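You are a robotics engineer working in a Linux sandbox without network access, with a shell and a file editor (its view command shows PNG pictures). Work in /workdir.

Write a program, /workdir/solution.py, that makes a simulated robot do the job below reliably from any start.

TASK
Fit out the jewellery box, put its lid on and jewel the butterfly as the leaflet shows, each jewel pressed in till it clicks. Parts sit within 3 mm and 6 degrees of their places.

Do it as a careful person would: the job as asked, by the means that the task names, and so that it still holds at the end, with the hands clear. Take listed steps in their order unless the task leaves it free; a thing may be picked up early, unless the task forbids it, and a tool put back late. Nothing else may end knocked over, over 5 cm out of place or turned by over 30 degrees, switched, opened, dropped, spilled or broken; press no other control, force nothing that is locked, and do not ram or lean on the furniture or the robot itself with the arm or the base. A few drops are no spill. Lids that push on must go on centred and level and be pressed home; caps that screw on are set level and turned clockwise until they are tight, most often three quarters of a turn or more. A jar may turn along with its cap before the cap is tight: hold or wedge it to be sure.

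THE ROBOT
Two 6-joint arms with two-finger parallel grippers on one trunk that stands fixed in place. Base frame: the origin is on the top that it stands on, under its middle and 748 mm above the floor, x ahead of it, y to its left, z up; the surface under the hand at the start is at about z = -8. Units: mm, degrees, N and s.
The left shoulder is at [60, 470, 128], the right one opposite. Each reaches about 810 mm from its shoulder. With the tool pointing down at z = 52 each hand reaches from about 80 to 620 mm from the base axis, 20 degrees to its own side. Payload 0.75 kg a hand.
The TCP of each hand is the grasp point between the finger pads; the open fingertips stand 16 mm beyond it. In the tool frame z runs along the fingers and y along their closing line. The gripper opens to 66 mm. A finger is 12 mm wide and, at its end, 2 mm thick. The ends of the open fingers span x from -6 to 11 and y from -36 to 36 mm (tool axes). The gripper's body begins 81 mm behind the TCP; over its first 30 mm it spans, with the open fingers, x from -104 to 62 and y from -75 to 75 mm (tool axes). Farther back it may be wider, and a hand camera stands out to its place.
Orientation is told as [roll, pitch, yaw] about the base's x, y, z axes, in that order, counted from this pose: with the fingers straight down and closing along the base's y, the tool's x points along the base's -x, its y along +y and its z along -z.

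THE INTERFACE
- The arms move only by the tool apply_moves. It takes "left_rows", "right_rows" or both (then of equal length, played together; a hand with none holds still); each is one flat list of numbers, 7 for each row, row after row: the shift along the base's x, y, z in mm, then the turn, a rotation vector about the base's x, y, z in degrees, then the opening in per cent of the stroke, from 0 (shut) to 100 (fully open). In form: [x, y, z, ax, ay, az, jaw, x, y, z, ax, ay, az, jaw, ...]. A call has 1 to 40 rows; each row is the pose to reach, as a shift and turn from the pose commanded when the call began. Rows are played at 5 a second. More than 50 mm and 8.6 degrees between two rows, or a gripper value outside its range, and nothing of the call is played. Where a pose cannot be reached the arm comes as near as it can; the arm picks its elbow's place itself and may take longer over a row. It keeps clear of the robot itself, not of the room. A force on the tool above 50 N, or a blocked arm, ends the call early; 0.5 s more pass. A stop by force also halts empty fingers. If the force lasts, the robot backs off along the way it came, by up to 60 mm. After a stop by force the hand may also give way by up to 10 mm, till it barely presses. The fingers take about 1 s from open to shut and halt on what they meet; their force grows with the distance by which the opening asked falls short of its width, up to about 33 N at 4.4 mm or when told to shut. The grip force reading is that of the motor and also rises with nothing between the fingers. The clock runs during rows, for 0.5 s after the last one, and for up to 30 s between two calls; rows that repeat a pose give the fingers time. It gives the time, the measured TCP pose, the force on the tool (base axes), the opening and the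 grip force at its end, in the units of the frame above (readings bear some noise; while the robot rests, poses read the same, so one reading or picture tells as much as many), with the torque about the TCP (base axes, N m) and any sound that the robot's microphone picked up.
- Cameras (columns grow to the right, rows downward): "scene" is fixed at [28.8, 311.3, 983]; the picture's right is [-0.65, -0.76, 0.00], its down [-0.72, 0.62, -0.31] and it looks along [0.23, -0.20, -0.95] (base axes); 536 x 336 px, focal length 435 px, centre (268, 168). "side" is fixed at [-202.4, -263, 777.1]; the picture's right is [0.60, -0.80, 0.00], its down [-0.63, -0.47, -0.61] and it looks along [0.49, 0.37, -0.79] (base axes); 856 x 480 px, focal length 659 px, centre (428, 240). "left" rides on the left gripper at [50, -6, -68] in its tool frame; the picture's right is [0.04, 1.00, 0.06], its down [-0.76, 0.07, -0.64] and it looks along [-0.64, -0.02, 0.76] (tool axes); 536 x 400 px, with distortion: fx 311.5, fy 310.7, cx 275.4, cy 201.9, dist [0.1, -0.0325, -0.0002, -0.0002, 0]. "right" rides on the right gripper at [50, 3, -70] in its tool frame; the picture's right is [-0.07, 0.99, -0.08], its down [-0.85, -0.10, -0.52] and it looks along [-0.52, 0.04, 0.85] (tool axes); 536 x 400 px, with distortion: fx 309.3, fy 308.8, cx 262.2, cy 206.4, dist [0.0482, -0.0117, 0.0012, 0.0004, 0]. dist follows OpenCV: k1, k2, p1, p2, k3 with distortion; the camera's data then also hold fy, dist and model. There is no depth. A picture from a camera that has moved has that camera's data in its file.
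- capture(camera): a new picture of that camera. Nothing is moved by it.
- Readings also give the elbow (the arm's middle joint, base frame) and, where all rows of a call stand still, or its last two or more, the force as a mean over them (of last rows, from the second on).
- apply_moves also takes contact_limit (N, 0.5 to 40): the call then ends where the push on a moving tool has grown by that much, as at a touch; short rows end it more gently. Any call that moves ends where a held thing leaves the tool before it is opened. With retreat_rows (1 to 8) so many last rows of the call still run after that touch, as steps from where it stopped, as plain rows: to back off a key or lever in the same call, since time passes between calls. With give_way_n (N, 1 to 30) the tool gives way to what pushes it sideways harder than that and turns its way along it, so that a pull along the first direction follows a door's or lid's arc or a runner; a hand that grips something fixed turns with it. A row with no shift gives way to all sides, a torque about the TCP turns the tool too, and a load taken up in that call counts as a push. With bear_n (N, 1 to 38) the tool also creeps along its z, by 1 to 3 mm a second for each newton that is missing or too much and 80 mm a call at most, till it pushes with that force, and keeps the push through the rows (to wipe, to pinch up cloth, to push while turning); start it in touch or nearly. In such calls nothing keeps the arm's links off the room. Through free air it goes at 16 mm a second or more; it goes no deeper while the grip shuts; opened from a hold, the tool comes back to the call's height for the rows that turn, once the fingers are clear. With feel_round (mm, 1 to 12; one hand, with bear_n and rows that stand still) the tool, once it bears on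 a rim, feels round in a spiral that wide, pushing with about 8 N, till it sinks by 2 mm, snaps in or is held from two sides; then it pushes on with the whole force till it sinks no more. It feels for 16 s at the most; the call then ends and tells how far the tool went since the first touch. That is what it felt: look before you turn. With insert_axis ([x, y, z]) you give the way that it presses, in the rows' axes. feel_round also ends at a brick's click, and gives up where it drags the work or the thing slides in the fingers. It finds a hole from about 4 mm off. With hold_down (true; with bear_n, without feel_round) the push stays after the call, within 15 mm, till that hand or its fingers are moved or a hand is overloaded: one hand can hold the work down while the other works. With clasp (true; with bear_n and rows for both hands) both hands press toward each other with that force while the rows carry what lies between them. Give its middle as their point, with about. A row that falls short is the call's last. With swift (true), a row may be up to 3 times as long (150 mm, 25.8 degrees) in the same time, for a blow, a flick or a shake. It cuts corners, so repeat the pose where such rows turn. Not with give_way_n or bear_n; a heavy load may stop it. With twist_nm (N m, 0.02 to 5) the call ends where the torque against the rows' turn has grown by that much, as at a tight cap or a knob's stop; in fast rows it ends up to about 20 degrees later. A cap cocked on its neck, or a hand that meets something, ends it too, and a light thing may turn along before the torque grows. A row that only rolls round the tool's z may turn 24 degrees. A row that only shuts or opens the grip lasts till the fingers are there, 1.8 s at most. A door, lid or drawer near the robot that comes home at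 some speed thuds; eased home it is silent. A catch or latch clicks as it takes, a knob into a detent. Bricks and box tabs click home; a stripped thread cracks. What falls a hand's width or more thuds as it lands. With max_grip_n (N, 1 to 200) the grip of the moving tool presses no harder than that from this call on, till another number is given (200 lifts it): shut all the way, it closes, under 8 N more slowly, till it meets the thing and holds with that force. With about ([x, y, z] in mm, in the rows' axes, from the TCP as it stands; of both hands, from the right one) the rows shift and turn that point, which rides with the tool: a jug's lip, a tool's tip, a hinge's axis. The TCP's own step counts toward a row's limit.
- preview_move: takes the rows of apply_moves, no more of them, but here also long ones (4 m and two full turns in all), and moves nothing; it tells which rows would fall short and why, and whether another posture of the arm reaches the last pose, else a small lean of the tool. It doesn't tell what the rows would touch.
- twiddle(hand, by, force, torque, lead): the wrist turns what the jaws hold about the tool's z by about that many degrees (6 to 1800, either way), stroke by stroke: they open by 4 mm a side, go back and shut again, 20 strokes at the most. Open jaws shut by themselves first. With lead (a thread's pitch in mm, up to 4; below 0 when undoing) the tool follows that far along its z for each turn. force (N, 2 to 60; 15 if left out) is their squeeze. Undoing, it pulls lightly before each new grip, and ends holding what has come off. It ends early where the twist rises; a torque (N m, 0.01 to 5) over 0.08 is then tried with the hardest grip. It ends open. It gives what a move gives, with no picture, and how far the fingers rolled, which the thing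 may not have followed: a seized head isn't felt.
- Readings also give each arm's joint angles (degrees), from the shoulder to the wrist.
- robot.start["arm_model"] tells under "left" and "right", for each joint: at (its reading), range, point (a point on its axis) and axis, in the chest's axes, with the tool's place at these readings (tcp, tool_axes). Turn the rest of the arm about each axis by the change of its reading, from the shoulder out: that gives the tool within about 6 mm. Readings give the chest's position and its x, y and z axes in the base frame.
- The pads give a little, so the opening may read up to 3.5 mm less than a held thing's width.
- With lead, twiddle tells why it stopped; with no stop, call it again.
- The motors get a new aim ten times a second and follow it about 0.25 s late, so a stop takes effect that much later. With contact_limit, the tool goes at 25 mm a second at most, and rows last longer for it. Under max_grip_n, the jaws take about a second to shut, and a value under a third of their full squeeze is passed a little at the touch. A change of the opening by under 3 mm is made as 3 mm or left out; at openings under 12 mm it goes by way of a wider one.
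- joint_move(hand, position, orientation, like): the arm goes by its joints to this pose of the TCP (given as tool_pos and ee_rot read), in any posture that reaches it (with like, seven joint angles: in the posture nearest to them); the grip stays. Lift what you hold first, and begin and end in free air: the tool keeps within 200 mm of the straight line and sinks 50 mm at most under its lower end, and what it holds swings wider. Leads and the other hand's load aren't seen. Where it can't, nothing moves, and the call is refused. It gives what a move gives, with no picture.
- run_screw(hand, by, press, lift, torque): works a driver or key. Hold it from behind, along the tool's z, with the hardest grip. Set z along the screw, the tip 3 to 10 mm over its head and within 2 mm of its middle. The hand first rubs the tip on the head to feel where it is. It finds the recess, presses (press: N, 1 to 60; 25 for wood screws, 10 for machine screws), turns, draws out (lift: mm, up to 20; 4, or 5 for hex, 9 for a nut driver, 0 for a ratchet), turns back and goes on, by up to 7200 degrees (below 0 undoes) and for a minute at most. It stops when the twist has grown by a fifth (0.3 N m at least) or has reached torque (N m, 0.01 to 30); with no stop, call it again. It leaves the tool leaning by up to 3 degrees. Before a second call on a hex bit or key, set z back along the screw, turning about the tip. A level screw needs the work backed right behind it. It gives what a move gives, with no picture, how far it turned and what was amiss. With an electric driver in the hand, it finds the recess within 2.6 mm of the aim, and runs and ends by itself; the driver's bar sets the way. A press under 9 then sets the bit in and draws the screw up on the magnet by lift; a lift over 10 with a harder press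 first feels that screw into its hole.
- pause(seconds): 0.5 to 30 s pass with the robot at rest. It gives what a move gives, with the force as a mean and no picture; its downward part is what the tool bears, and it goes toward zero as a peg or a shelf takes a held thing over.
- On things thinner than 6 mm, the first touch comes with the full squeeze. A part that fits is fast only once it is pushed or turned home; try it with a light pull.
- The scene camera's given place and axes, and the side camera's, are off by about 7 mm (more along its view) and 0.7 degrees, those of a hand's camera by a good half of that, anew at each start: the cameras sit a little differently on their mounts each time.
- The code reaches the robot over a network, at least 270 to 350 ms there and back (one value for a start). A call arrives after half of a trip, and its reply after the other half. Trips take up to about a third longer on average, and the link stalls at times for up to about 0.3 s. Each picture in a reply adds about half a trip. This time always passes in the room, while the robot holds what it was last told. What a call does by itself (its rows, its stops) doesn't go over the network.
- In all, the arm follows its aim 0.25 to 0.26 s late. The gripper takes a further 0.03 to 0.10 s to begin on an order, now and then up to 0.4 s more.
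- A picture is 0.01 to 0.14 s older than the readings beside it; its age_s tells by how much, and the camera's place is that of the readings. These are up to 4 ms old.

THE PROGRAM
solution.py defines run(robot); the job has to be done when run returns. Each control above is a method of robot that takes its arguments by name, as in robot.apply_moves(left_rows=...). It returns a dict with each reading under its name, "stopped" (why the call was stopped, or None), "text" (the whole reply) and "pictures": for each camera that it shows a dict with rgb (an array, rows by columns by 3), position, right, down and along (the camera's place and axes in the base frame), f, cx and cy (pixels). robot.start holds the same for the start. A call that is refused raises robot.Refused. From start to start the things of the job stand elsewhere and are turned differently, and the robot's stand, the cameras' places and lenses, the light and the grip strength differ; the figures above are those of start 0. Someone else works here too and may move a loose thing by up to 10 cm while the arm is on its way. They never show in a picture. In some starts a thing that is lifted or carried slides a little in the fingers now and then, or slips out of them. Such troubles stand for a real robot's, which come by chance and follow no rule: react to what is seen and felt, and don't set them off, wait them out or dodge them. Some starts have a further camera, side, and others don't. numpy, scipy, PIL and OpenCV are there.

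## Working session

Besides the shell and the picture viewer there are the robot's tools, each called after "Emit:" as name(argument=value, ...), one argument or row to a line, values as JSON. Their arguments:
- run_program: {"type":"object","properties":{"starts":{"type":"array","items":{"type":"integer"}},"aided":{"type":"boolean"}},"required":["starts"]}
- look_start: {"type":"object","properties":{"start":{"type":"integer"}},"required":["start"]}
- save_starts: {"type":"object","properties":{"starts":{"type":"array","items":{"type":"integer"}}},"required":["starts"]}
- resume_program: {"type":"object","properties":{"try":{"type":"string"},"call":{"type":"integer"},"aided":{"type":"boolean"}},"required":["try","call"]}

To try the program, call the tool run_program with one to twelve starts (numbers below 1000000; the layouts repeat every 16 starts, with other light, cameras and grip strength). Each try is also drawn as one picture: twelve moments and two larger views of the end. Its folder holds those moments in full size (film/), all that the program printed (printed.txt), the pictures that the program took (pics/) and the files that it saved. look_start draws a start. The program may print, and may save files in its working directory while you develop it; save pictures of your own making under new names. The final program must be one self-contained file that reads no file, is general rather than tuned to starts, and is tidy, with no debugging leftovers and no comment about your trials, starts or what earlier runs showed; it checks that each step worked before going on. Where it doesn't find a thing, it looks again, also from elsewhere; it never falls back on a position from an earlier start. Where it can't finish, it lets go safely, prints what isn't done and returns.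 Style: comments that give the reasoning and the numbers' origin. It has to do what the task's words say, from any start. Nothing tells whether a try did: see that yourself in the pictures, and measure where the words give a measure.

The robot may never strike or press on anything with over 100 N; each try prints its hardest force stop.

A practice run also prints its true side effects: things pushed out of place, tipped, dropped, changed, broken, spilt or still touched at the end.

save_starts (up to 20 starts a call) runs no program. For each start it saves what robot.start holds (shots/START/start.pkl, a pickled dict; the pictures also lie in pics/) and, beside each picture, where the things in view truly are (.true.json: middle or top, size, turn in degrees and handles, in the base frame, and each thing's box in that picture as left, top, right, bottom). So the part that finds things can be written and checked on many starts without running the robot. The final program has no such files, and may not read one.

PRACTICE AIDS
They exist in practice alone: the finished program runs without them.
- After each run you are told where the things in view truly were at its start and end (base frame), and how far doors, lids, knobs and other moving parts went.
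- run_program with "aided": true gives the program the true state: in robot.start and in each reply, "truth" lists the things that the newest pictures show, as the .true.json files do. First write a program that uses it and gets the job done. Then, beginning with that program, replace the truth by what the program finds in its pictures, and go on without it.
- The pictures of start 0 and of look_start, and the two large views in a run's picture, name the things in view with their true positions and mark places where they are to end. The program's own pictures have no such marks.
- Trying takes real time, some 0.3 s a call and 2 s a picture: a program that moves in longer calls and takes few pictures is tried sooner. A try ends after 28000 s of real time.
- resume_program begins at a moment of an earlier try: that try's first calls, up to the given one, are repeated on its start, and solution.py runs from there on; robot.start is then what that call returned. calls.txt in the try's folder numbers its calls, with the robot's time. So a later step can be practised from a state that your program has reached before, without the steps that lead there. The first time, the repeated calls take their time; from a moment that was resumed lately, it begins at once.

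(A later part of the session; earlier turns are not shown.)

```bash
cd /workdir && cat src/60_stock*
```

```text
# ---------------------------------------------------------------------------------------------
# Finding the things, and finding them again when they have moved.
# ---------------------------------------------------------------------------------------------

class Stock(Bench):
    """Keeps track of where everything lies."""

    clasp_found = False

    def close_views(self, arm, point, distance, ways=(-Z, -Z), unlike=()):
        first = self.look_at(arm, point, distance, ways[0], unlike)
        return [first, self.look_at(arm, point, distance, ways[1], [*unlike, first])]

    def doubt_lid(self):
        """Count the lid as loose till it is seen to be still home."""
        if self.lid.done:
            self.box.guests.remove(self.lid)
            self.box.pose[2, 3] = self.table

    def locate(self, thing, arm=None):
        """Search for box or lid round its last place, then measure it from close by. Gives those close views."""
        self.doubt_lid()
        middle, facing, views, thing.lost = thing.pose[:3, 3], thing.pose[:3, 0], [], True
        arm = arm or self.nearer_arm(middle)
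        for shift in np.vstack([(0, 0, 0), ring(80, 4), Y * 220, Y * -220]):
            views.append(self.look_at(arm, middle + shift, 320, unlike=views[-1:]))
            fit = self.spot(thing, views[-1:], middle + shift, 170) or self.spot(thing, views, middle, 170)
            if not fit:
                continue
            if thing is self.lid:
                thing.pressed &= fit.pose[2, 3] > self.table + BOX_TOP - 12         # in case it has come off again
            # The box looks alike both ways round, but being pushed does not turn it that far.
            yaw = heading(fit.pose[:3, 0]) + 180 * (thing is self.box and fit.pose[:3, 0] @ facing < 0)
            thing.pose, thing.lost = pose((*fit.pose[:2, 3], self.table + self.height(thing)), rot_z(yaw)), False
            close = self.close_views(arm, apply(thing.pose, thing.hull).mean(0), 230)
            thing.lost = not thing.track(close, 4)
            if not thing.lost:
                return close
        raise Trouble(f"the {thing.name} is nowhere to be seen")

    def find_clasp(self):
        """Tell the box's front from its back, by the pictures from all round it and if need be by more."""
        views = [view for thing, view, seen in self.sightings
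                 if thing is self.box and norm((view.pose @ seen - self.box.pose)[:3, 3]) < 5]
        for side in (1, -1, 1, -1, 0):
            votes = sum(self.box.clasp_votes(view) for view in views)
            if abs(votes) > 0.3 * abs(side):
                self.box.pose, self.clasp_found = self.box.pose @ pose(R=rot_z(180 * (votes < 0))), True
                return
            wall = apply(self.box.pose, (0, side * BOX_Y, 35))
            views.append(self.look_at(self.nearer_arm(wall), wall, 230, self.box.pose[:3, :3] @ (0, -side, -1),
                                      views[-2:]))
        raise Trouble("the clasp cannot be made out")

    def survey(self, wide):
        """Pictures of the parts' side of the bench, which is to the right of the box; or of all of it."""
        rows = np.arange(-500, 700, 110) if wide else self.box.pose[1, 3] + np.arange(-420, 0, 110)
        views = []
        for k, y in enumerate(rows[::-1]):
            for x in (200, 340)[::(-1) ** k]:
                point = np.array([x, y, self.table + 15])
                views.append(self.look_at(self.nearer_arm(point), point, 260))
        return views

    def find_board(self, views, middle, radius):
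        hits = scan(views, board_edges(Z), middle, radius, range(0, 360, 3), 3)
        fit = best_fit([fit_pose(views, board_edges, T, (4, 4, 1, 0.1, 0.1, 3), FINE) for _, T in hits], 0.45)
        if fit:
            self.board.pose, self.board.lost = fit.pose, False

    def find_dividers(self, views, middle, radius):
        for divider in self.dividers:
            if not divider.done:
                hits = [hit for floor in (BOARD_TOP, 0) for hit in
                        scan(views, divider.edges(Z), middle + Z * (floor + DIVIDER_TOP), radius, range(0, 180, 2), 2)]
                fit = best_fit([fit_pose(views, divider.edges, T, (4, 3, 2, 0.1, 0.5, 2), FINE)
                                for score, T in hits if score > 0.2], 0.75)
                divider.lost = not fit
                if fit:
                    divider.pose = fit.pose
                    views = [view.without([divider]) for view in views]

    def leads(self, views, middle, radius, search, colours, width):
        """(strength, place, colour) of what may be a part of this width on the table or on the box, the best first."""
        found = []
        known = [thing for thing in self.placed() if thing is not self.board]
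        for floor, reach, hidden in ((middle, radius, known),
                                     (self.box.pose[:3, 3] + Z * (20 + 32 * self.lid.pressed), 130, self.lid.guests)):
            cell = 1.35 + width / 48
            places = level_grid(floor + Z * (8 + width / 4), cell, int(2 * reach / cell))
            flat = [top_down(view.without(hidden), places) for view in views]
            # Many things are grey, so a grey spot counts for less.
            found += [(strength * (0.7 if colour == GREY else 1), place, colour)
                      for colour in colours for strength, place in spots(flat, places, colour, width)
                      if (floor is middle) != (np.abs(apply(inverse(self.box.pose), place)[:2]) < (BOX_X, BOX_Y)).all()]
        # Left out: the trunk's foot, the floor behind the bench's edge, and what seems to lie behind the leaflet.
        found = [(strength, place, colour) for strength, place, colour in found
                 if strength > (0.07 if search else 0.13) and norm(place) > TRUNK_RADIUS + 12 and -20 < place[0] < 540]
        return sorted(found, key=self.promise, reverse=True)

    def promise(self, lead):
        """Spots at the far back are likely drawings on the leaflet, and places tried in vain make way for others."""
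        strength, place, _ = lead
        return strength * 0.4 ** ((place[0] > 440) + sum(norm((place - blank)[:2]) < 15 for blank in self.blanks))

    def find_pad(self, views, middle, radius, search):
        self.pad.lost = True
        for _, place, _ in self.leads(views, middle, radius, search, [PURPLE], 80)[:3]:
            self.pad.pose = pose(place)
            if self.inspect(self.pad, self.nearer_arm(place)):
                return

    def find_jewels(self, views, middle, radius, search):
        # A faint spot does not show in every survey, so earlier ones are kept; only the last search starts afresh.
        self.jewels = [jewel for jewel in self.jewels if jewel.done or (search < 2 and not jewel.lost)]
        most = len(self.jewels) - len(self.lid.guests) + 16 + 5 * search
        leads = self.leads(views, middle, radius, search, [GREY, *HUES] + [DARK] * bool(search), 32)
        for strength, place, _ in leads:
            colours = {lead[2] for lead in leads if norm(lead[1] - place) < 15 and lead[0] > 0.7 * strength}
            if search > 1 or colours & {GREY, DARK}:
                colours = HUES
            jewel = Jewel([kind for kind in JEWELS if JEWELS[kind][1] in colours], pose(place))
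            if len(self.jewels) < most and not jewel.near(self.jewels, 15):
                self.jewels.append(jewel)

    def take_stock(self, search=0):
        """Find the board and all loose parts but the lid. The first time, the arms are also calibrated there.

        A first search for a missing part also follows up faint spots; a second one covers the whole bench.
        """
        wide = search > 1
        views, first_time = self.survey(wide), self.board.lost
        middle = np.array([290, 100 if wide else self.box.pose[1, 3] - 250, self.table])
        area = middle, 620 if wide else 280
        self.find_board(views, *area)
        self.find_dividers([view.without([self.box]) for view in views], *area)
        # The metal back of a jewel mirrors the table, so it takes pictures from all round to bring it out.
        if (first_time or (search and self.pad.done)) and not self.board.lost:
            for arm, count in ((self.right, 6), (self.left, 4)):
                views += self.circle(arm, self.board.pose[:3, 3], count)
                if first_time:
                    self.polish(arm, views, [thing for thing in (self.board, *self.dividers) if not thing.lost])
        if not self.pad.done:
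            self.find_pad(views, *area, search)
        if self.pad.done or not self.jewels:
            self.find_jewels(views, *area, search)

    def inspect(self, part, arm):
        """Look closely at a part, and at its host if it is in or on that. False if the part is not there."""
        part.lost, host, fit = True, part.host, None
        ways = np.array(part.sight_lines) @ rot_z(heading(part.pose[:3, 0])).T
        views = self.close_views(arm, part.pose[:3, 3], part.look_from, ways)
        hosted = host and part is not self.lid and norm(part.off_seat()[:3]) < 30
        if hosted:
            place = inverse(host.pose) @ part.pose
            if not host.track([view.without([part]) for view in views], 3):
                self.locate(host, arm)
                views = self.close_views(arm, (host.pose @ place)[:3, 3], part.look_from, ways)
            part.pose = host.pose @ place
            fit = part.in_host(views)
        fit = fit or part.recognise(views)
        if not fit and part.doubtful:
            fit = part.recognise(self.close_views(arm, part.pose[:3, 3], part.look_from, ways, views))
        if fit:
            part.pose = fit.pose
            # A doubtful jewel that rests on nothing known is a drawing on the leaflet; one in a filled hole is no news.
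            part.lost = part in self.jewels and (not (hosted or self.ground(part) or fit.worth > 0.8)
                                                 or part.near(self.lid.guests, 8))
        if part.lost:
            self.blanks.append(part.pose[:3, 3])
        elif part in self.jewels:
            for other in self.jewels:        # a jewel that lies over may have shown as two spots
                other.lost |= other is not part and not other.done and other.near([part], 24)
        return not part.lost

    def ground(self, jewel):
        """Two pictures leave a jewel's height in doubt, so rest it on table, board or lid. False if it is on none."""
        floors = [0, BOARD_TOP]
        if not self.board.lost:
            place = apply(inverse(self.board.pose), jewel.pose[:3, 3])[:2]
            beyond = (np.abs(place) - (BOARD_X, BOARD_Y)).max()
            floors = [0] * int(beyond > -6) + [BOARD_TOP] * int(beyond < 6)
            if norm(BOARD_HOLES[:, :2] - place).min() < 7 and tilt(jewel.pose) < 5:
                floors = [BOARD_TOP + BEZEL - PEG_END]
        rise = min(self.table + np.r_[floors, LID_ON_BOX - 2] - apply(jewel.pose, jewel.hull)[:, 2].min(), key=abs)
        if abs(rise) < 5:
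            jewel.pose = shifted(jewel.pose, Z * 0.85 * rise)
        return abs(rise) < 5

    def fetch(self, kind, host, seat):
        """A loose part of this kind, freshly seen; the one that was on its way to this seat comes first."""
        fitter = self.nearer_arm((host.pose @ seat)[:3, 3])
        for search in range(3):
            if search and kind in self.lid.kinds:
                self.locate(self.lid)
            elif search:
                self.take_stock(search)
            for part in sorted(self.parts(), key=lambda part: (part.seat is not seat, len(part.kinds) > 2)):
                if kind in part.kinds and not part.done and not part.lost:
                    part.host, part.seat, place = host, seat, part.pose[:3, 3]
                    arm = fitter if norm((fitter.shoulder - place)[:2]) < 600 else self.nearer_arm(place)
                    if self.inspect(part, arm) and kind in part.kinds:
                        return part
        raise Trouble(f"the {kind} is nowhere to be seen")
```

```bash
cd /workdir && sed -n 85,150p runs/037_start226/notes.txt | cut -c1-220; echo ...; sed -n 345,420p runs/037_start226/notes.txt | cut -c1-220
```

```text
320 817s in_host 1.00/133 [-0.1 -0.1  0.7 -0.  -0.1  0. ]
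320 817s MARK 
320 817s ===== 4 lid
324 825s inspect left True ['lid'] [282.2 426.5  13.5] y66 t0 TRUE butterfly [275 429  17] y66 t0 
324 825s plan left lean 0 at [0. 0. 4.] cost 0.02 open 25 direct 0.0s
328 840s track lid 3 True 0.98/167 [ 0.1  0.1 -0.3 -0.   0.   0. ]
330 843s track lid 1 True 0.92/138 [ 0.3 -0.  -0.2 -0.  -0.  -0. ]
332 849s lower from [ 0.3 -0.4 -0.4] to [ 0.3 -0.4 -0.4] push 4.40
334 851s check_hold gap 13.30 0.85/106 [-0.2 -0.   0.   0.2  0.1 -0.3]  slid [-0.6 -0.  -1. ] [ 0.2  0.  -0.3] TRUE butterfly [275 429  17] y66 t0
337 860s check_hold gap 13.30 0.84/105 [-0.1  0.  -0.  -0.1 -0.1  0.1]  slid [-0.7  0.  -1. ] [ 0.1 -0.1 -0.2] TRUE butterfly [218 208 114] y-175 t1
339 864s check_hold gap 13.30 0.83/104 [-0. -0.  0. -0. -0.  0.]  slid [-0.7  0.  -1. ] [ 0.1 -0.1 -0.2] TRUE butterfly [218 208  75] y-175 t0
346 877s lower from [ 0.1 -0.8  6. ] to [ 0.6 -0.1 -0.4] push 18.80
352 886s press push 24.60 off [ 0.2  0.3 -2.6] clicks 0
359 898s inspect left True ['lid'] [224.3 204.1  57.5] y-176 t0 TRUE butterfly [218 206  61] y-176 t0 off [ 0.2  0.6  0.2  0.1  0.1 -0.1]
377 931s take_stock board [280.7 -90.   -1.9] y-88 t0 [217  38]1 [249 -92]1 [358  47]1 [ 209 -178]2 [310  47]2 [ 251 -134]1 [245  -5]1 [ 209 -136]2 [207 -92]2 [ 275 -205]5 [ 279 -289]5 [ 257 -324]1 [507  97]1 [523  38]1 
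377 931s MARK 
377 931s ===== 5 small pink jewel
381 940s inspect right True ['small pin'] [ 252.  -133.    12.3] y-0 t0 TRUE small pin [ 248 -130   13] y55 t0 
381 940s plan right lean 0 at [ 0.   0.  -1.7] cost 12.17 open 28.00 VIA TABLE 2.5s
385 953s track jewel 3 True 0.91/41 [ 0.1 -0.1 -0.   0.   0.   0. ]
387 956s track jewel 1 True 0.87/41 [-0.2  0.   0.  -0.  -0.  -0. ]
390 965s lower from [-1.1  0.1  0.3] to [-1.1  0.1  0.3] push 5.30
392 966s check_hold gap 16.40 0.76/31 [-0.  -0.1 -0.2 -0.  -0.1 -0. ]  slid [ 0.9 -0.1 -0.4] [-0.  0. -0.] TRUE small pin [ 248 -130   13] y55 t0
395 973s check_hold gap 16.40 0.78/32 [ 0.4  0.1 -1.2 -0.  -0.2  0. ]  slid [ 1.3 -0.  -1.6] [-0.  -0.1 -0. ] TRUE small pin [122 -43  34] y86 t0
400 984s lower from [-1.2 -0.7  5.2] to [-0.6 -0.5  1.3] push 18.70
408 1005s inspect left True ['small pin'] [131.7 -45.    7.2] y0 t0 TRUE small pin [126 -43   8] y85 t0 
408 1005s plan left lean 0 at [ 0.   0.  -1.7] cost 0.00 open 28.00 direct 0.8s
412 1021s track jewel 3 FAILED 0.09/4 [ 0.4  0.4 -0.   0.  -0.  -0. ]
412 1021s TROUBLE the jewel is no longer where it was
420 1035s track lid 4 True 1.00/614 [-0.1  0.1 -0.  -0.   0.   0.1]
420 1035s locate lid [224.  203.6  57.1] y-176 t0 TRUE butterfly [218 206  61] y-176 t0
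420 1035s MARK 
420 1035s ===== 4 lid
424 1042s inspect left True ['lid'] [224.  203.7  57.2] y-176 t0 TRUE butterfly [218 206  61] y-176 t0 off [ 0.3  0.3  0.1  0.2 -0.2 -0. ]
442 1081s take_stock board [280.4 -89.9  -1.9] y-88 t0 [217  38]1 [249 -92]1 [358  47]1 [ 209 -178]2 [310  47]2 [131 -44]1 [245  -5]1 [ 209 -136]2 [207 -92]2 [ 275 -205]5 [ 279 -289]5 [ 257 -324]1 [507  97]1 [523  38]1 [
442 1081s MARK 
442 1081s ===== 5 small pink jewel
447 1097s inspect left FAILED ['small pin'] [131.7 -45.    7.2] y-150 t0 TRUE small pin [ 64 -44   7] y65 t93 
451 1107s inspect left True ['small pin'] [247.6  -6.8  12.1] y-0 t0 TRUE small pin [243  -4  13] y-138 t0 
451 1107s plan left lean 0 at [ 0.   0.  -1.7] cost 13.37 open 28.00 direct 2.7s
455 1124s track jewel 3 True 0.98/46 [ 0.4 -0.3  0.   0.   0.   0. ]
457 1127s track jewel 1 True 0.88/43 [ 0.2 -0.2  0.  -0.   0.  -0. ]
460 1136s lower from [-1.1  0.   0.3] to [-1.1  0.   0.3] push 4.90
462 1137s check_hold gap 16.40 0.77/17 [ 0.6 -0.1  0.  -0.   0.  -0. ]  slid [ 1.3 -0.1 -1.6] [-0.  0. -0.] TRUE small pin [243  -4  13] y-138 t0
465 1145s check_hold gap 16.40 0.86/32 [ 0.1  0.1 -0.5  0.  -0.2 -0. ]  slid [ 1.4 -0.  -2. ] [-0.  -0.2 -0. ] TRUE small pin [190 183 117] y151 t0
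465 1145s track lid 3 True 1.00/121 [ 0.1 -0.1 -0.  -0.   0.   0.1]
467 1148s check_hold gap 16.40 0.83/30 [ 0.3 -0.  -0.9 -0.  -0.1 -0. ]  slid [ 1.7 -0.1 -2.9] [-0.  -0.3 -0. ] TRUE small pin [190 183  78] y151 t0
467 1148s track lid 1 True 0.95/62 [ 0.2 -0.1  0.  -0.   0.  -0.1]
471 1156s heard: snap
473 1159s lower from [-0.3  0.1  7.2] to [0.2 0.1 0.7] push 21.40
475 1162s press push 11.10 off [-0.2 -0.2  0.6] clicks 1
482 1174s track lid 3 True 1.00/323 [-0.4 -0.1 -0.3 -0.   0.   0.1]
482 1174s in_host 0.97/85 [ 0.  -0.3 -0.6  0.  -0.  -0. ]
482 1174s inspect left True ['small pin'] [195.4 181.6  60.9] y-176 t0 TRUE small pin [189 184  62] y153 t0 off [ 0.  -0.3 -0.6  0.  -0.  -0. ]
482 1174s MARK 
482 1174s ===== 6 small pink jewel
487 1190s inspect right FAILED ['small pin'] [ 257.7 -324.    12.7] y0 t0 TRUE small blu [ 272 -198    6] y-62 t43 
491 1198s inspect right FAILED ['small pin'] [ 241.6 -324.6   12.7] y0 t0 TRUE small blu [ 272 -198    6] y-62 t43 
496 1211s inspect left FAILED ['small pin'] [536.   64.6  12.7] y0 t0 TRUE small blu [353  50   8] y170 t0 
501 1225s inspect right True ['small blu'] [ 276.  -201.7    6.1] y-79 t46 TRUE small blu [ 272 -198    6] y-62 t43 
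505 1237s inspect right FAILED ['small pin', 'small tea', 'small blu', 'large tea', 'large pur'] [ 279.9 -289.7   12.7] y0 t0 TRUE small blu [ 272 -198    6] y-62 t43 
510 1259s inspect left FAILED ['small pin', 'small tea', 'small blu', 'large tea', 'large pur'] [461.4 232.6  12.7] y0 t0 TRUE small blu [353  50   8] y170 t0 
514 1270s inspect left FAILED ['small pin', 'small tea', 'small blu', 'large tea', 'large pur'] [223.3 235.3  65. ] y0 t0 TRUE small pin [189 184  62] y153 t0 
518 1282s inspect left FAILED ['small pin', 'small tea', 'small blu', 'large tea', 'large pur'] [287.8 241.4  65. ] y0 t0 TRUE small pin [189 184  62] y153 t0 
526 1319s inspect left FAILED ['small pin', 'small tea', 'small blu', 'large tea', 'large pur'] [ 70.2 -42.3  12.7] y0 t0 TRUE small pin [ 64 -44   7] y65 t93 
530 1330s inspect left FAILED ['small pin', 'small tea', 'small blu', 'large tea', 'large pur'] [301.7 152.3  64.7] y0 t0 TRUE small pin [189 184  62] y153 t0 
...
1740 5009s inspect left FAILED ['small pin', 'small tea', 'small blu', 'large tea', 'large pur'] [498.7  22.4  12.7] y0 t0 TRUE small blu [353  50   8] y170 t0 
1744 5022s inspect left FAILED ['small pin', 'small tea', 'small blu', 'large tea', 'large pur'] [531.  125.2  12.7] y0 t0 TRUE small blu [353  50   8] y170 t0 
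1749 5039s inspect right FAILED ['small pin', 'small tea', 'small blu', 'large tea', 'large pur'] [297.1 -90.6  12.7] y0 t0 TRUE large pur [246 -88  14] y-151 t0 
1754 5063s inspect left FAILED ['small pin', 'small tea', 'small blu', 'large tea', 'large pur'] [323.3 -46.2  12.7] y0 t0 TRUE large pur [246 -88  14] y-151 t0 
1759 5083s inspect left FAILED ['small pin', 'small tea', 'small blu', 'large tea', 'large pur'] [524.9  58.7  12.7] y0 t0 TRUE small blu [353  50   8] y170 t0 
1759 5083s TROUBLE the small pink jewel is nowhere to be seen
1766 5098s track lid 4 True 1.00/605 [ 0.7  0.4  0.5 -0.  -0.  -0.1]
1766 5098s locate lid [225.  203.3  57.7] y-176 t0 TRUE butterfly [218 206  61] y-175 t0
1766 5098s MARK 
1766 5098s ===== 4 lid
1770 5104s inspect left True ['lid'] [224.4 203.9  57.4] y-176 t0 TRUE butterfly [218 206  61] y-175 t0 off [-0.4  0.2  0.2 -0.1  0.  -0.1]
1770 5104s MARK 
1770 5104s ===== 6 small pink jewel
1810 5208s take_stock board [280.3 -89.8  -2.1] y-88 t0 [252 -90]1 [219  39]1 [ 211 -176]1 [358  46]1 [311  47]1 [209 -93]1 [ 211 -133]1 [ 275 -201]1 [162 235]5 [243 160]5 [525  93]1 [281 220]5 [158 202]5 [507  97]1 [ 29
1814 5215s inspect left FAILED ['small pin'] [536.   74.9  12.7] y0 t0 TRUE small blu [353  50   8] y170 t0 
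1818 5223s inspect left FAILED ['small pin', 'small tea', 'small blu', 'large tea', 'large pur'] [162.9 235.1  64.9] y0 t0 TRUE small pin [189 184  62] y153 t0 
1822 5234s track lid 3 True 1.00/330 [-0.3 -0.6 -0.3 -0.  -0.   0. ]
1822 5234s in_host 1.00/330 [-0.3 -0.6 -0.3 -0.  -0.   0. ]
1822 5234s inspect left FAILED ['small pin', 'small tea', 'small blu', 'large tea', 'large pur'] [243.3 159.9  64.6] y0 t0 TRUE small pin [189 184  62] y153 t0 off [-14.  -24.6   3.    0.    0.   -4.1]
1826 5244s inspect left FAILED ['small pin', 'small tea', 'small blu', 'large tea', 'large pur'] [281.9 221.   64.9] y0 t0 TRUE small pin [189 184  62] y153 t0 
1830 5255s inspect left FAILED ['small pin', 'small tea', 'small blu', 'large tea', 'large pur'] [158.9 202.8  64.9] y0 t0 TRUE small pin [189 184  62] y153 t0 
1835 5271s inspect right FAILED ['small pin', 'small tea', 'small blu', 'large tea', 'large pur'] [ 292.  -243.8   12.7] y0 t0 TRUE small blu [ 272 -198    6] y-62 t43 
1840 5286s inspect left FAILED ['small pin', 'small tea', 'small blu', 'large tea', 'large pur'] [298.  249.2  64.9] y0 t0 TRUE small pin [189 184  62] y153 t0 
1845 5301s inspect right FAILED ['small pin', 'small tea', 'small blu', 'large tea', 'large pur'] [ 322.3 -257.9   12.7] y0 t0 TRUE small blu [ 272 -198    6] y-62 t43 
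1849 5313s inspect right FAILED ['small pin', 'small tea', 'small blu', 'large tea', 'large pur'] [ 263.8 -296.2   12.7] y0 t0 TRUE small blu [ 272 -198    6] y-62 t43 
1854 5328s inspect left FAILED ['small pin', 'small tea', 'small blu', 'large tea', 'large pur'] [144.8 247.2  64.9] y0 t0 TRUE small pin [189 184  62] y153 t0 
1858 5343s inspect left FAILED ['small pin', 'small tea', 'small blu', 'large tea', 'large pur'] [ 78.2 -28.   12.7] y0 t0 TRUE small pin [ 64 -44   7] y65 t93 
1863 5362s inspect right FAILED ['small pin', 'small tea', 'small blu', 'large tea', 'large pur'] [ 328.3 -324.4   12.7] y0 t0 TRUE small blu [ 272 -198    6] y-62 t43 
1867 5375s inspect right FAILED ['small pin', 'small tea', 'small blu', 'large tea', 'large pur'] [ 376.7 -324.4   12.7] y0 t0 TRUE small blu [ 272 -198    6] y-62 t43 
1871 5391s inspect right FAILED ['small pin', 'small tea', 'small blu', 'large tea', 'large pur'] [ 455.4 -324.4   12.7] y0 t0 TRUE small blu [ 272 -198    6] y-62 t43 
1876 5406s inspect left FAILED ['small pin', 'small tea', 'small blu', 'large tea', 'large pur'] [294.  210.9  64.9] y0 t0 TRUE small pin [189 184  62] y153 t0 
1881 5420s inspect right FAILED ['small pin', 'small tea', 'small blu', 'large tea', 'large pur'] [ 281.9 -294.2   12.7] y0 t0 TRUE small blu [ 272 -198    6] y-62 t43 
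1885 5431s inspect right FAILED ['small pin', 'small tea', 'small blu', 'large tea', 'large pur'] [ 253.7 -324.4   12.7] y0 t0 TRUE small blu [ 272 -198    6] y-62 t43 
1953 5588s take_stock board [280.2 -89.6  -1.8] y-88 t0 [218  38]5 [248 -90]5 [357  46]5 [ 208 -179]5 [309  48]5 [206 -92]5 [ 208 -134]5 [ 276 -203]5 [500  82]5 [251 155]5 [526 361]5 [ 53 518]5 [241 232]5 [494  46]5 [174
1957 5597s inspect left True ['large pur'] [219.5  40.1   6.7] y0 t0 TRUE large pur [212  42   8] y-27 t0 
1961 5609s inspect left True ['large pur'] [251.8 -90.   11.8] y-0 t0 TRUE large pur [246 -88  14] y-151 t0 
1965 5621s inspect left True ['small blu'] [360.1  47.8   6.9] y0 t0 TRUE small blu [353  50   8] y170 t0 
1970 5638s inspect right True ['large tea'] [ 212.1 -176.4   12. ] y-0 t0 TRUE large tea [ 207 -174   14] y151 t0 
1975 5657s inspect left True ['large tea'] [311.4  45.9   6.8] y-0 t0 TRUE large tea [306  49   8] y-93 t0 
1979 5669s inspect left True ['small tea'] [210.  -91.3  11.9] y-0 t0 TRUE small tea [204 -90  13] y64 t0 
1984 5688s inspect right True ['small tea'] [ 211.  -134.3   12. ] y0 t0 TRUE small tea [ 206 -132   13] y-20 t0 
1988 5700s inspect right True ['small blu'] [ 275.6 -201.5    6. ] y-80 t45 TRUE small blu [ 272 -198    6] y-62 t43 
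1993 5720s inspect left FAILED ['small pin', 'small tea', 'small blu', 'large tea', 'large pur'] [500.7  82.9  12.7] y0 t0 TRUE small blu [353  50   8] y170 t0 
1997 5732s inspect left FAILED ['small pin', 'small tea', 'small blu', 'large tea', 'large pur'] [251.4 155.9  64.6] y0 t0 TRUE small pin [189 184  62] y153 t0 
2001 5746s inspect left FAILED ['small pin', 'small tea', 'small blu', 'large tea', 'large pur'] [527.  361.2  12.7] y0 t0 TRUE small blu [353  50   8] y170 t0 
2005 5762s inspect left FAILED ['small pin', 'small tea', 'small blu', 'large tea', 'large pur'] [ 53.  518.5  12.7] y0 t0 TRUE small pin [189 184  62] y153 t0 
2010 5780s inspect left FAILED ['small pin', 'small tea', 'small blu', 'large tea', 'large pur'] [241.3 232.5  64.6] y0 t0 TRUE small pin [189 184  62] y153 t0 
2019 5816s inspect left FAILED ['small pin', 'small tea', 'small blu', 'large tea', 'large pur'] [494.7  46.6  12.7] y0 t0 TRUE small blu [353  50   8] y170 t0 
2023 5833s inspect left FAILED ['small pin', 'small tea', 'small blu', 'large tea', 'large pur'] [174.  566.9  12.7] y0 t0 TRUE small pin [189 184  62] y153 t0 
2027 5849s inspect left FAILED ['small pin', 'small tea', 'small blu', 'large tea', 'large pur'] [174.  365.2  12.7] y0 t0 TRUE small pin [189 184  62] y153 t0 
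2035 5876s inspect left FAILED ['small pin', 'small tea', 'small blu', 'large tea', 'large pur'] [476.5 234.1  12.7] y0 t0 TRUE small blu [353  50   8] y170 t0 
2039 5889s inspect left FAILED ['small pin', 'small tea', 'small blu', 'large tea', 'large pur'] [524.9  40.5  12.7] y0 t0 TRUE small blu [353  50   8] y170 t0 
2043 5901s inspect left FAILED ['small pin', 'small tea', 'small blu', 'large tea', 'large pur'] [482.6 280.5  12.7] y0 t0 TRUE small blu [353  50   8] y170 t0 
2047 5912s inspect left FAILED ['small pin', 'small tea', 'small blu', 'large tea', 'large pur'] [478.6  84.9  12.7] y0 t0 TRUE small blu [353  50   8] y170 t0 
2051 5925s inspect left FAILED ['small pin', 'small tea', 'small blu', 'large tea', 'large pur'] [353.5 -44.2  12.7] y0 t0 TRUE small blu [353  50   8] y170 t0 
2056 5945s inspect right FAILED ['small pin', 'small tea', 'small blu', 'large tea', 'large pur'] [ 361.6 -332.6   12.7] y0 t0 TRUE small blu [ 272 -198    6] y-62 t43 
2061 5962s inspect left FAILED ['small pin', 'small tea', 'small blu', 'large tea', 'large pur'] [531.  125.2  12.7] y0 t0 TRUE small blu [353  50   8] y170 t0 
2065 5977s inspect left True ['small pin'] [ 69.3 -45.7   6. ] y-55 t91 TRUE small pin [ 64 -44   7] y65 t93 
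2065 5977s plan right lean -130 at [2.3 0.  2. ] cost 10.15 open 28.00 VIA TABLE 2.8s
2070 6003s track jewel 3 True 0.87/55 [-1.5  0.5  0.  -0.  -0.   0.6]
2072 6006s track jewel 1 True 0.87/55 [-0.3  0.3  0.  -0.  -0.   0.2]
2075 6015s lower from [ 0.9  0.1 -0. ] to [ 0.9  0.1 -0. ] push 3.60
2077 6017s check_hold gap 16.70 0.90/35 [ 0.3 -0.1 -0.1 -0.   0.2 -0. ]  slid [-1.  -0.1 -0.6] [-0.   0.1 -0. ] TRUE small pin [ 64 -44   7] y64 t93
2080 6025s check_hold gap 16.70 0.97/38 [ 0.1  0.1 -0.3 -0.   0.2 -0. ]  slid [-0.9 -0.  -0.9] [-0.   0.2 -0. ] TRUE small pin [125 -46  32] y135 t97
2084 6033s lower from [ 0.1 -0.8  2.8] to [ 0.3 -0.8  0.2] push 11.80
2093 6061s inspect left True ['small pin'] [131.  -48.2   5.9] y19 t93 TRUE small pin [127 -46   7] y132 t93 
2093 6061s plan right lean 85 at [-4.   0.  -0.3] cost 15.76 open 28.00 VIA TABLE 2.9s
2098 6081s track jewel 3 True 0.70/46 [-0.5 -0.3  0.  -0.   0.   0.3]
2100 6084s track jewel 1 True 0.70/45 [ 0.2  0.1 -0.   0.  -0.   0.1]
2103 6092s lower from [ 0.1 -1.2  0.1] to [ 0.1 -1.2  0.1] push 3.60
2105 6094s check_hold gap 16.40 0.61/25 [ 0.4  0.1  0.  -0.  -0.  -0. ] UNSEEN slid [ 0.4  0.  -0.2] [0.  0.1 0. ] TRUE small pin [126 -45   7] y134 t94
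2108 6102s check_hold gap 16.40 0.88/36 [ 0.7 -0.  -0.   0.   0.3  0. ]  slid [ 1.1 -0.  -0.2] [0.  0.4 0. ] TRUE small pin [124 -45  31] y168 t50
2113 6112s lower from [ 0.5 -0.7  5.9] to [ 0.9 -0.5 -0. ] push 12.70
2121 6134s inspect left True ['small pin'] [129.7 -46.5   6.4] y-119 t42 TRUE small pin [125 -44   6] y167 t43 
2121 6134s plan right lean 25 at [-0.9  0.  -1.9] cost 4.28 open 28.00 VIA TABLE 1.4s
2126 6153s track jewel 3 True 0.90/37 [ 0.1 -0.5  0.  -0.  -0.  -0.1]
```

```bash
cd /workdir && cat src/80_fit.py
```

```text
# ---------------------------------------------------------------------------------------------
# The job.
# ---------------------------------------------------------------------------------------------

class Fitter(Planner):
    """Picks the parts up, carries them and seats them."""

    def __init__(self, robot):
        super().__init__(robot)
        # (kind, host, seat) in the leaflet's order. The pad goes in the middle cell on the clasp's side.
        standing = FLOOR + DIVIDER_TOP
        self.steps = [("long divider", self.box, pose(Z * standing)),
                      *[("short divider", self.box, pose((x, 0, standing), rot_z(90))) for x in (SLOT_X, -SLOT_X)],
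                      ("ring pad", self.box, pose((0, -(INNER_Y + DIVIDER_HALF) / 2, FLOOR + PAD_HALVES[2]))),
                      ("lid", self.box, pose(Z * LID_ON_BOX)),
                      *[(kind, self.lid, pose(hole + Z * BEZEL))
                        for kind, pair in zip(JEWELS, LID_HOLES.reshape(-1, 2, 3)) for hole in pair]]

    def open_steps(self):
        return [(kind, host, seat) for kind, host, seat in self.steps
                if not any(part.seat is seat for part in host.guests)]

    def pick(self, arm, part, grasp, opening):
        def goal(back=0.0):
            return shifted(part.pose @ grasp.pose @ pose(Z * min(18 - back, 0)), up * min(back, 18))

        # The hand comes along its fingers, which keeps the part in the picture. The last stretch leads down in their
        # plane, so that neither brushes it.
        across = (part.pose @ grasp.pose)[:3, 1]
        up = unit(Z - across * across[2])
        self.travel(arm, self.lifted(arm, goal(40)))
        arm.jaws(opening)
        for back, doubt in ((40, 3), (22, 1)):
            arm.glide(goal(back), step=20)
            if not part.track([arm.look()], doubt, 0.625 * part.least_share):
                raise Trouble(f"the {part.name} is no longer where it was")
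        arm.settle(goal(18), 1.0)
        self.failures.append(goal())                 # until it has worked
        arm.glide(goal(), step=4, learn=False)
        arm.lower(goal(), 1.5)
        there = arm.over(goal()) < 2.5
        if there:
            arm.jaws(0, max_grip_n=part.squeeze)
        if not (there and 0.45 * grasp.width < arm.gap < grasp.width + 2):
            arm.jaws(opening)
            arm.glide(goal(18), step=4)
            raise Trouble(f"the fingers {'missed' if there else 'met something on their way to'} the {part.name}")
        self.failures.pop()
        # The jaws centre and align the part; along their faces it stays as it is.
        off = pose_twist(inverse(arm.tool()) @ goal()) * (1, 0, 1, 0, 1, 0)
        arm.load, arm.grasp, arm.hold = part, grasp, twist_pose(off) @ inverse(grasp.pose)
        part.pressed, part.pushes, arm.hold_seen = False, 0, False
        self.check_hold(arm, arm.look())
        arm.glide(shifted(arm.tool(), Z * 35), step=6)

    def check_hold(self, arm, view):
        """See how the load sits in the fingers; it may have slid. False if that cannot be made out."""
        part, grip = arm.load, inverse(arm.hold) @ pose(TIP - 4 * Z)
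        if arm.gap < 0.3 * arm.grasp.width:
            raise Trouble(f"the {part.name} has slipped out")
        fit = best_fit([part.in_hand(view, grip, not arm.hold_seen)], 0.85 * part.least_share)
        if fit:
            part.pose, arm.hold, arm.hold_seen = fit.pose, inverse(arm.tool()) @ fit.pose, True
        return bool(fit)

    def let_go(self, arm, opening):
        arm.load.pose = arm.tool() @ arm.hold
        arm.load = None
        arm.jaws(opening)
        arm.glide(self.lifted(arm, arm.tool()))

    def set_down(self, arm):
        part = arm.load
        station = self.at_table(arm, part, arm.grasp, self.free_spot(arm, part))
        if station.pose is None:
            raise Trouble(f"there is no room to set the {part.name} down")
        self.travel(arm, shifted(station.pose @ inverse(arm.hold), Z * 25))
        self.check_hold(arm, arm.look())
        T = station.pose @ inverse(arm.hold)
        arm.glide(shifted(T, Z * 6), step=6)
        arm.lower(T, min(self.table + 2 - apply(T, TIP)[2], -4))
        if part in self.dividers:
            arm.bear(10)             # in case it has swivelled in the fingers, this stands it on its whole edge
        arm.bear(0)
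        self.let_go(arm, station.opening)
        part.rests += 1
        self.failures += [T] * (part.rests > 3)      # three rests are enough to turn a jewel over

    def press(self, arm, part):
        """Push harder step by step, up to the part's force or a step beyond its click."""
        try:
            for force in np.arange(8, part.press + 1, 4):
                clicked = arm.clicked
                arm.bear(force)
                # At a reading of 50 N the robot stops and backs off, which would pull at a part that it holds.
                if clicked or (arm.load and arm.push > 38):
                    break
            arm.bear(4)          # with no push left at all, the arm might pull
        except Trouble as trouble:
            print(trouble)

    def gone_in(self, arm, end, tries):
        """Whether the load, lowered toward this pose of the hand, has found its seat. If it seems so, it is pressed."""
        part, height = arm.load, arm.over(end)
        if part.guided[0] < height < part.guided[1] or arm.clicked:
            if not part.drop:
                self.press(arm, part)
            if arm.clicked or part not in self.jewels:
                return True
            # A jewel that has not clicked is either a tight fit, or its peg stands beside the hole.
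            if arm.over(end) < height - 2.5:
                raise Trouble("the jewel has given way in the fingers")
            if height < 2 or tries:
                return True
        # A peg on the edge of its hole may still snap in as the push eases. Going on up would then lift the lid.
        arm.glide(shifted(arm.tool(), Z * 2), learn=False)
        return arm.clicked

    def seat(self, arm):
        def goal(stage, nudge=(0, 0, 0)):
            return host.pose @ seat @ shifted(stage, nudge) @ inverse(arm.hold)

        def aim(height, doubt):
            if norm(pose_twist(arm.hold @ arm.grasp.pose)[3:]) > 15 or not arm.reaches(goal(stages[0][0])):
                raise Trouble(f"the {part.name} has swivelled in the fingers")
            self.travel(arm, goal(stages[0][0], Z * height))
            view = arm.look()
            known = self.check_hold(arm, view)
            # The lid fills the picture, so it goes by the last sight of the box and by touch.
            if part is not self.lid and not host.track([view.without([part])], doubt) and doubt > 1:
                host.lost = True
                raise Trouble(f"the {host.name} is no longer where it was")
            return known

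        part, host = arm.load, arm.load.host
        station = self.at_seat(arm, part, arm.grasp, part.symmetry)
        if station.pose is None:
            raise Trouble(f"the seat of the {part.name} is out of reach")
        seat = inverse(host.pose) @ shifted(station.pose, -Z * part.drop)
        stages = part.way_in(seat)
        for tries, nudge in enumerate(part.nudges):
            if not any([aim(45, 3), aim(6, 1)]) and tries:
                raise Trouble(f"the {part.name} has shifted in the fingers")
            way = [[goal(stage, nudge) for stage in stretch] for stretch in stages]
            end = shifted(way[-1][-1], Z * (part.drop - stages[-1][-1][2, 3]))
            if part.drop:
                end[2, 3] = (station.pose @ arm.grasp.pose)[2, 3]
            arm.glide(way[0][0], step=3)
            arm.settle(way[0][0])
            arm.clicked = False
            for stretch in (way[0][1:], *way[1:]):
                arm.glide(*stretch, step=1.7, learn=False)
                if arm.over(stretch[-1]) > 6:
                    break
            else:
                arm.lower(end, 1 if part.drop else part.guided[0] - 0.5)
            if self.gone_in(arm, end, tries):
                self.let_go(arm, station.opening)
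                part.pressed = arm.clicked or part not in self.jewels
                return
            self.failures += [end] * (tries == 0)
            arm.glide(shifted(arm.tool(), Z * (8 - arm.over(way[0][0]))), step=4)
        raise Trouble(f"the {part.name} does not go in")

    def push_home(self, part):
        """Press on top of a part in its seat with the tips of the shut fingers, and feel whether it is down."""
        def goal(height=0.0, side=1):
            return shifted(host.pose @ place, Z * (height - part.drop) + side * astray)

        host, arm, top = part.host, self.nearer_arm(part.pose[:3, 3]), Grasp(Z * part.hull[:, 2].max(), 90, 0, -5)
        astray = (part.pose - host.pose @ part.seat)[:3, 3] * (X + Y) * (part is self.pad)
        station = self.at_seat(arm, part, top, range(0, 360, 30))
        if station.pose is None:
            raise Trouble(f"the {part.name} is out of reach")
        place = inverse(host.pose) @ station.pose @ top.pose
        self.travel(arm, self.lifted(arm, goal()))
        arm.jaws(0)
        arm.glide(goal(45), step=20)
        if not host.track([arm.look().without([part])], 3):
            raise Trouble(f"the {host.name} is no longer where it was")
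        arm.glide(goal(9), step=8)
        arm.settle(goal(9), 1.0)
        arm.clicked = False
        arm.lower(goal())
        self.press(arm, part)
        part.pressed = arm.clicked if part in self.jewels else arm.over(goal()) < 4
        part.pushes += 1
        if astray.any():
            arm.glide(goal(arm.over(goal()) - 3, side=-1), step=1, learn=False)       # drags it to its middle
        arm.glide(self.lifted(arm, arm.tool()))

    def carry(self, part):
        """Take a part to its seat, or else to a place on the table from which that can be done."""
        arm, grasp, start, direct = self.plan(part)
        part.pose = start.pose
        self.pick(arm, part, grasp, start.opening)
        if not direct:
            return self.set_down(arm)
        try:
            self.seat(arm)
        except Trouble as trouble:
            if part is self.lid or not part.host.lost:
                raise
            print(f"{trouble}; looking again")
            self.locate(part.host, arm)
            self.seat(arm)

    def recover(self):
        """After a mishap: get the hand empty and clear."""
        arm = self.working
        if not arm:
            return
        if arm.load and arm.gap < 0.3 * arm.grasp.width:
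            arm.load.pose = arm.tool() @ arm.hold
            arm.load.lost, arm.load = True, None
        self.rise(arm)
        if arm.load:
            self.set_down(arm)

    def review(self):
        """Fitting one part may have disturbed another. Such a divider counts as loose again."""
        views = self.locate(self.box)
        for divider in self.dividers:
            self.box.guests.remove(divider)
            fit = divider.in_host(views)
            divider.pose = fit.pose if fit else self.box.pose @ divider.seat
            if fit and divider.within(divider.leeway):
                self.box.guests.append(divider)

    def accept(self, part):
        """Count a part as done, and see to what follows from that."""
        part.host.guests.append(part)
        if part is self.pad:
            self.review()
        elif part is self.lid:
            part.pose = level(part.loose_pose)       # the box may have been moved with it
            if not part.guests:
                self.take_stock()
        elif not self.open_steps():
            self.doubt_lid()

    def advance(self, kind, host, seat):
        """Look at the part for this step and do what it needs next. The step is done once it is seen in its seat."""
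        part = self.fetch(kind, host, seat)
        if part.pressed and part.within(part.leeway):
            self.accept(part)
        elif part.pushes < 2 and (part.within(part.leeway) or part.within(part.in_seat)):
            self.push_home(part)
        else:
            self.carry(part)

    def work(self):
        """Go through the steps in their order. Each gets twenty rounds, and a round with a mishap counts twice."""
        rounds, mishap = Counter(), False
        while self.open_steps():
            _, host, seat = self.open_steps()[0]
            rounds[id(seat)] += 1 + mishap
            if rounds[id(seat)] > 20:
                return
            try:
                if mishap:
                    self.recover()
                if not self.clasp_found:
                    self.calibrate()
                    self.find_clasp()
                elif mishap and not (host is self.box and norm((self.lid.pose - host.pose)[:2, 3]) < 120):
                    self.locate(host)        # it may have been pushed; but a box under its lid cannot be measured
                if not self.jewels:
                    self.take_stock()
                self.advance(*self.open_steps()[0])
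                mishap = False
            except (Trouble, self.robot.Refused) as trouble:
                print(f"{trouble}; looking again")
                mishap = True

    def withdraw(self):
        """Get the hands empty and out of the way."""
        for _ in range(3):
            try:
                self.recover()
                return self.park()
            except (Trouble, self.robot.Refused) as trouble:
                print(trouble)


def run(robot):
    fitter = Fitter(robot)
    fitter.work()
    fitter.withdraw()
    missing = [kind for kind, _, _ in fitter.open_steps()]
    print("Not fitted: " + ", ".join(missing) if missing else "All parts are fitted.")
```

```bash
cd /workdir && grep -n "TRUE small pin \[ 64" runs/037_start226/notes.txt | cut -c1-200 | head -30; cat du.py
```

```text
122:447 1097s inspect left FAILED ['small pin'] [131.7 -45.    7.2] y-150 t0 TRUE small pin [ 64 -44   7] y65 t93 
149:526 1319s inspect left FAILED ['small pin', 'small tea', 'small blu', 'large tea', 'large pur'] [ 70.2 -42.3  12.7] y0 t0 TRUE small pin [ 64 -44   7] y65 t93 
168:646 1687s inspect left FAILED ['small pin', 'small tea', 'small blu', 'large tea', 'large pur'] [ 76.2 -30.5  12.7] y0 t0 TRUE small pin [ 64 -44   7] y65 t93 
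217:944 2614s inspect left FAILED ['small pin', 'small tea', 'small blu', 'large tea', 'large pur'] [ 76.2 -30.1  12.7] y0 t0 TRUE small pin [ 64 -44   7] y65 t93 
292:1420 4033s inspect left FAILED ['small pin', 'small tea', 'small blu', 'large tea', 'large pur'] [ 77.2 -30.1  12.7] y0 t0 TRUE small pin [ 64 -44   7] y65 t93 
322:1570 4509s inspect left FAILED ['small pin', 'small tea', 'small blu', 'large tea', 'large pur'] [ 76.2 -29.8  12.7] y0 t0 TRUE small pin [ 64 -44   7] y65 t93 
371:1858 5343s inspect left FAILED ['small pin', 'small tea', 'small blu', 'large tea', 'large pur'] [ 78.2 -28.   12.7] y0 t0 TRUE small pin [ 64 -44   7] y65 t93 
402:2065 5977s inspect left True ['small pin'] [ 69.3 -45.7   6. ] y-55 t91 TRUE small pin [ 64 -44   7] y65 t93 
407:2077 6017s check_hold gap 16.70 0.90/35 [ 0.3 -0.1 -0.1 -0.   0.2 -0. ]  slid [-1.  -0.1 -0.6] [-0.   0.1 -0. ] TRUE small pin [ 64 -44   7] y64 t93
import pickle,cv2,numpy as np
np.set_printoptions(precision=2,suppress=True,linewidth=200)
def load(r): return pickle.load(open(f'runs/{r}/log.pkl','rb'))
def sheet(ims,cols,out='v/a.png',scale=1,labels=None):
    o=[]
    for i,im in enumerate(ims):
        im=np.ascontiguousarray(np.clip(im,0,255).astype(np.uint8))
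        if im.ndim==2: im=np.dstack([im]*3)
        if scale!=1: im=cv2.resize(im,None,fx=scale,fy=scale,interpolation=cv2.INTER_CUBIC if scale>1 else cv2.INTER_AREA)
        im=im.copy(); cv2.putText(im,str(labels[i] if labels is not None else i),(3,14),0,0.45,(255,0,0),1); o.append(im)
    H=max(i.shape[0] for i in o); W=max(i.shape[1] for i in o)
    o=[np.pad(i,((0,H-i.shape[0]),(0,W-i.shape[1]),(0,0))) for i in o]
    while len(o)%cols: o.append(o[0]*0)
    cv2.imwrite(out,np.vstack([np.hstack(o[i:i+cols]) for i in range(0,len(o),cols)])[...,::-1])
class FR:
    def __init__(s,st): s.start=st
def replay(run,start=None):
    """bench + views of a run (final errors)"""
    import sol
    D=load(run); s=int(run.split('start')[1].split('_')[0]) if start is None else start
    b=sol.Bench(FR(pickle.load(open(f'shots/{s%16}/start.pkl','rb')))); st=D['state']; b.table=st['table']
    for a in b.arms: vars(a).update(st['arms'][a.name])
    for a in b.arms:
        if len(a.errors)==15: a.errors=np.insert(a.errors,9,[0,0,0])
    for t,p in zip(b.things,st['poses']): t.pose=p
    V={}
    for l in D['log']:
        if l['kind']!='look': continue
        p=dict(l['pic']); p['rgb']=cv2.imdecode(p['rgb'],1); v=sol.View(p); v.arm=getattr(b,l['h']); v.q=l['q']; v.gap=l['gap']; v.arm.register(v); v.n=l['n']; v.tag=l['tag']; v.truth=l['truth']; V[v.n]=v
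    return b,V,D
def draw(v,items,s=1,r=10):
    from sol import apply,inverse
    im=cv2.resize(v.rgb,None,fx=s,fy=s,interpolation=cv2.INTER_CUBIC)
    for T,edges in items:
        P=edges(apply(inverse(T),v.pose[:3,3]))[0] if callable(edges) else edges
        for u in v.project(apply(T,P)): cv2.circle(im,tuple(np.round(((np.clip(u,-999,999)+.5)*s-.5)*16).astype(int)),r,(255,255,0),-1,cv2.LINE_AA,4)
    return im
def crop(im,v,p,w,s=1):
    u=v.project(np.asarray(p,float)); return cv2.getRectSubPix(np.float32(im),(int(w*s),int(w*s)),tuple(map(float,(u+.5)*s-.5)))
def world(b,D,V=None):
    """truth frame -> my frame, from box and lid; and the truth list"""
    from sol import heading,wrap,pose,rot_z
    tr=[l for l in D['log'] if l['kind']=='scene'][0]; g=lambda s:[t for t in tr['truth'] if s in t['name']]
    box=g('box')[0]; a=[wrap(heading(b.box.pose[:3,0])-box['yaw'],180)]
    if g('lid'):
        lid=g('lid')[0]; a+=[wrap(heading(b.lid.pose[:3,0])-lid['yaw'])]+[heading(b.lid.pose[:3,3]-b.box.pose[:3,3])-heading(np.subtract(lid['centre'],box['centre']))]*2
    a=np.mean(a); return pose(b.box.pose[:3,3]-rot_z(a)@(*box['centre'][:2],box['foot_top_z'][0]),rot_z(a)),tr['truth'],tr['n']
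S16=(17,18,19,20,21,22,25,26,29,30)
import io
def thaw(st):
    import sol
    class U(pickle.Unpickler):
        def persistent_load(s,k): return getattr(sol,k,None)
    return U(io.BytesIO(st)).load()
class Run:
    """new-style logs: R=Run(name); R.view(n), R.bench(n), R.looks"""
    def __init__(s,r):
        s.D=load(r); s.looks={l['n']:l for l in s.D['log'] if l['kind']=='look'}; s.calls={l['n']:l for l in s.D['log']}
    def bench(s,n): return thaw(s.looks[n]['state'] if n in s.looks else s.D['marks'][n])
    def view(s,n,b=None):
        import sol
        l=s.looks[n]; b=b or s.bench(n); p=dict(l['pic']); p['rgb']=cv2.imdecode(p['rgb'],1); v=sol.View(p); v.arm=getattr(b,l['h']); v.q=l['q']; v.gap=l['gap']; v.arm.register(v); v.n=n; v.tag=l['tag']; v.truth=l['truth']; return v
    def between(s,a,b): return [n for n in s.looks if a<=n<=b]
    def show(s,ns,cols=3,scale=1,over=True):
        ims=[]
        for n in ns:
            b=s.bench(n); v=s.view(n); ims.append(draw(v,[(t.pose,t.edges) for t in (b.box,*b.parts()) if over and t.pose is not None and not(b.lid.done and t in (b.box,b.pad,*b.dividers))],r=6))
        sheet(ims,min(cols,len(ims)),scale=scale,labels=['%d %s'%(n,' '.join(s.looks[n]['tag'][:4])) for n in ns])
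```

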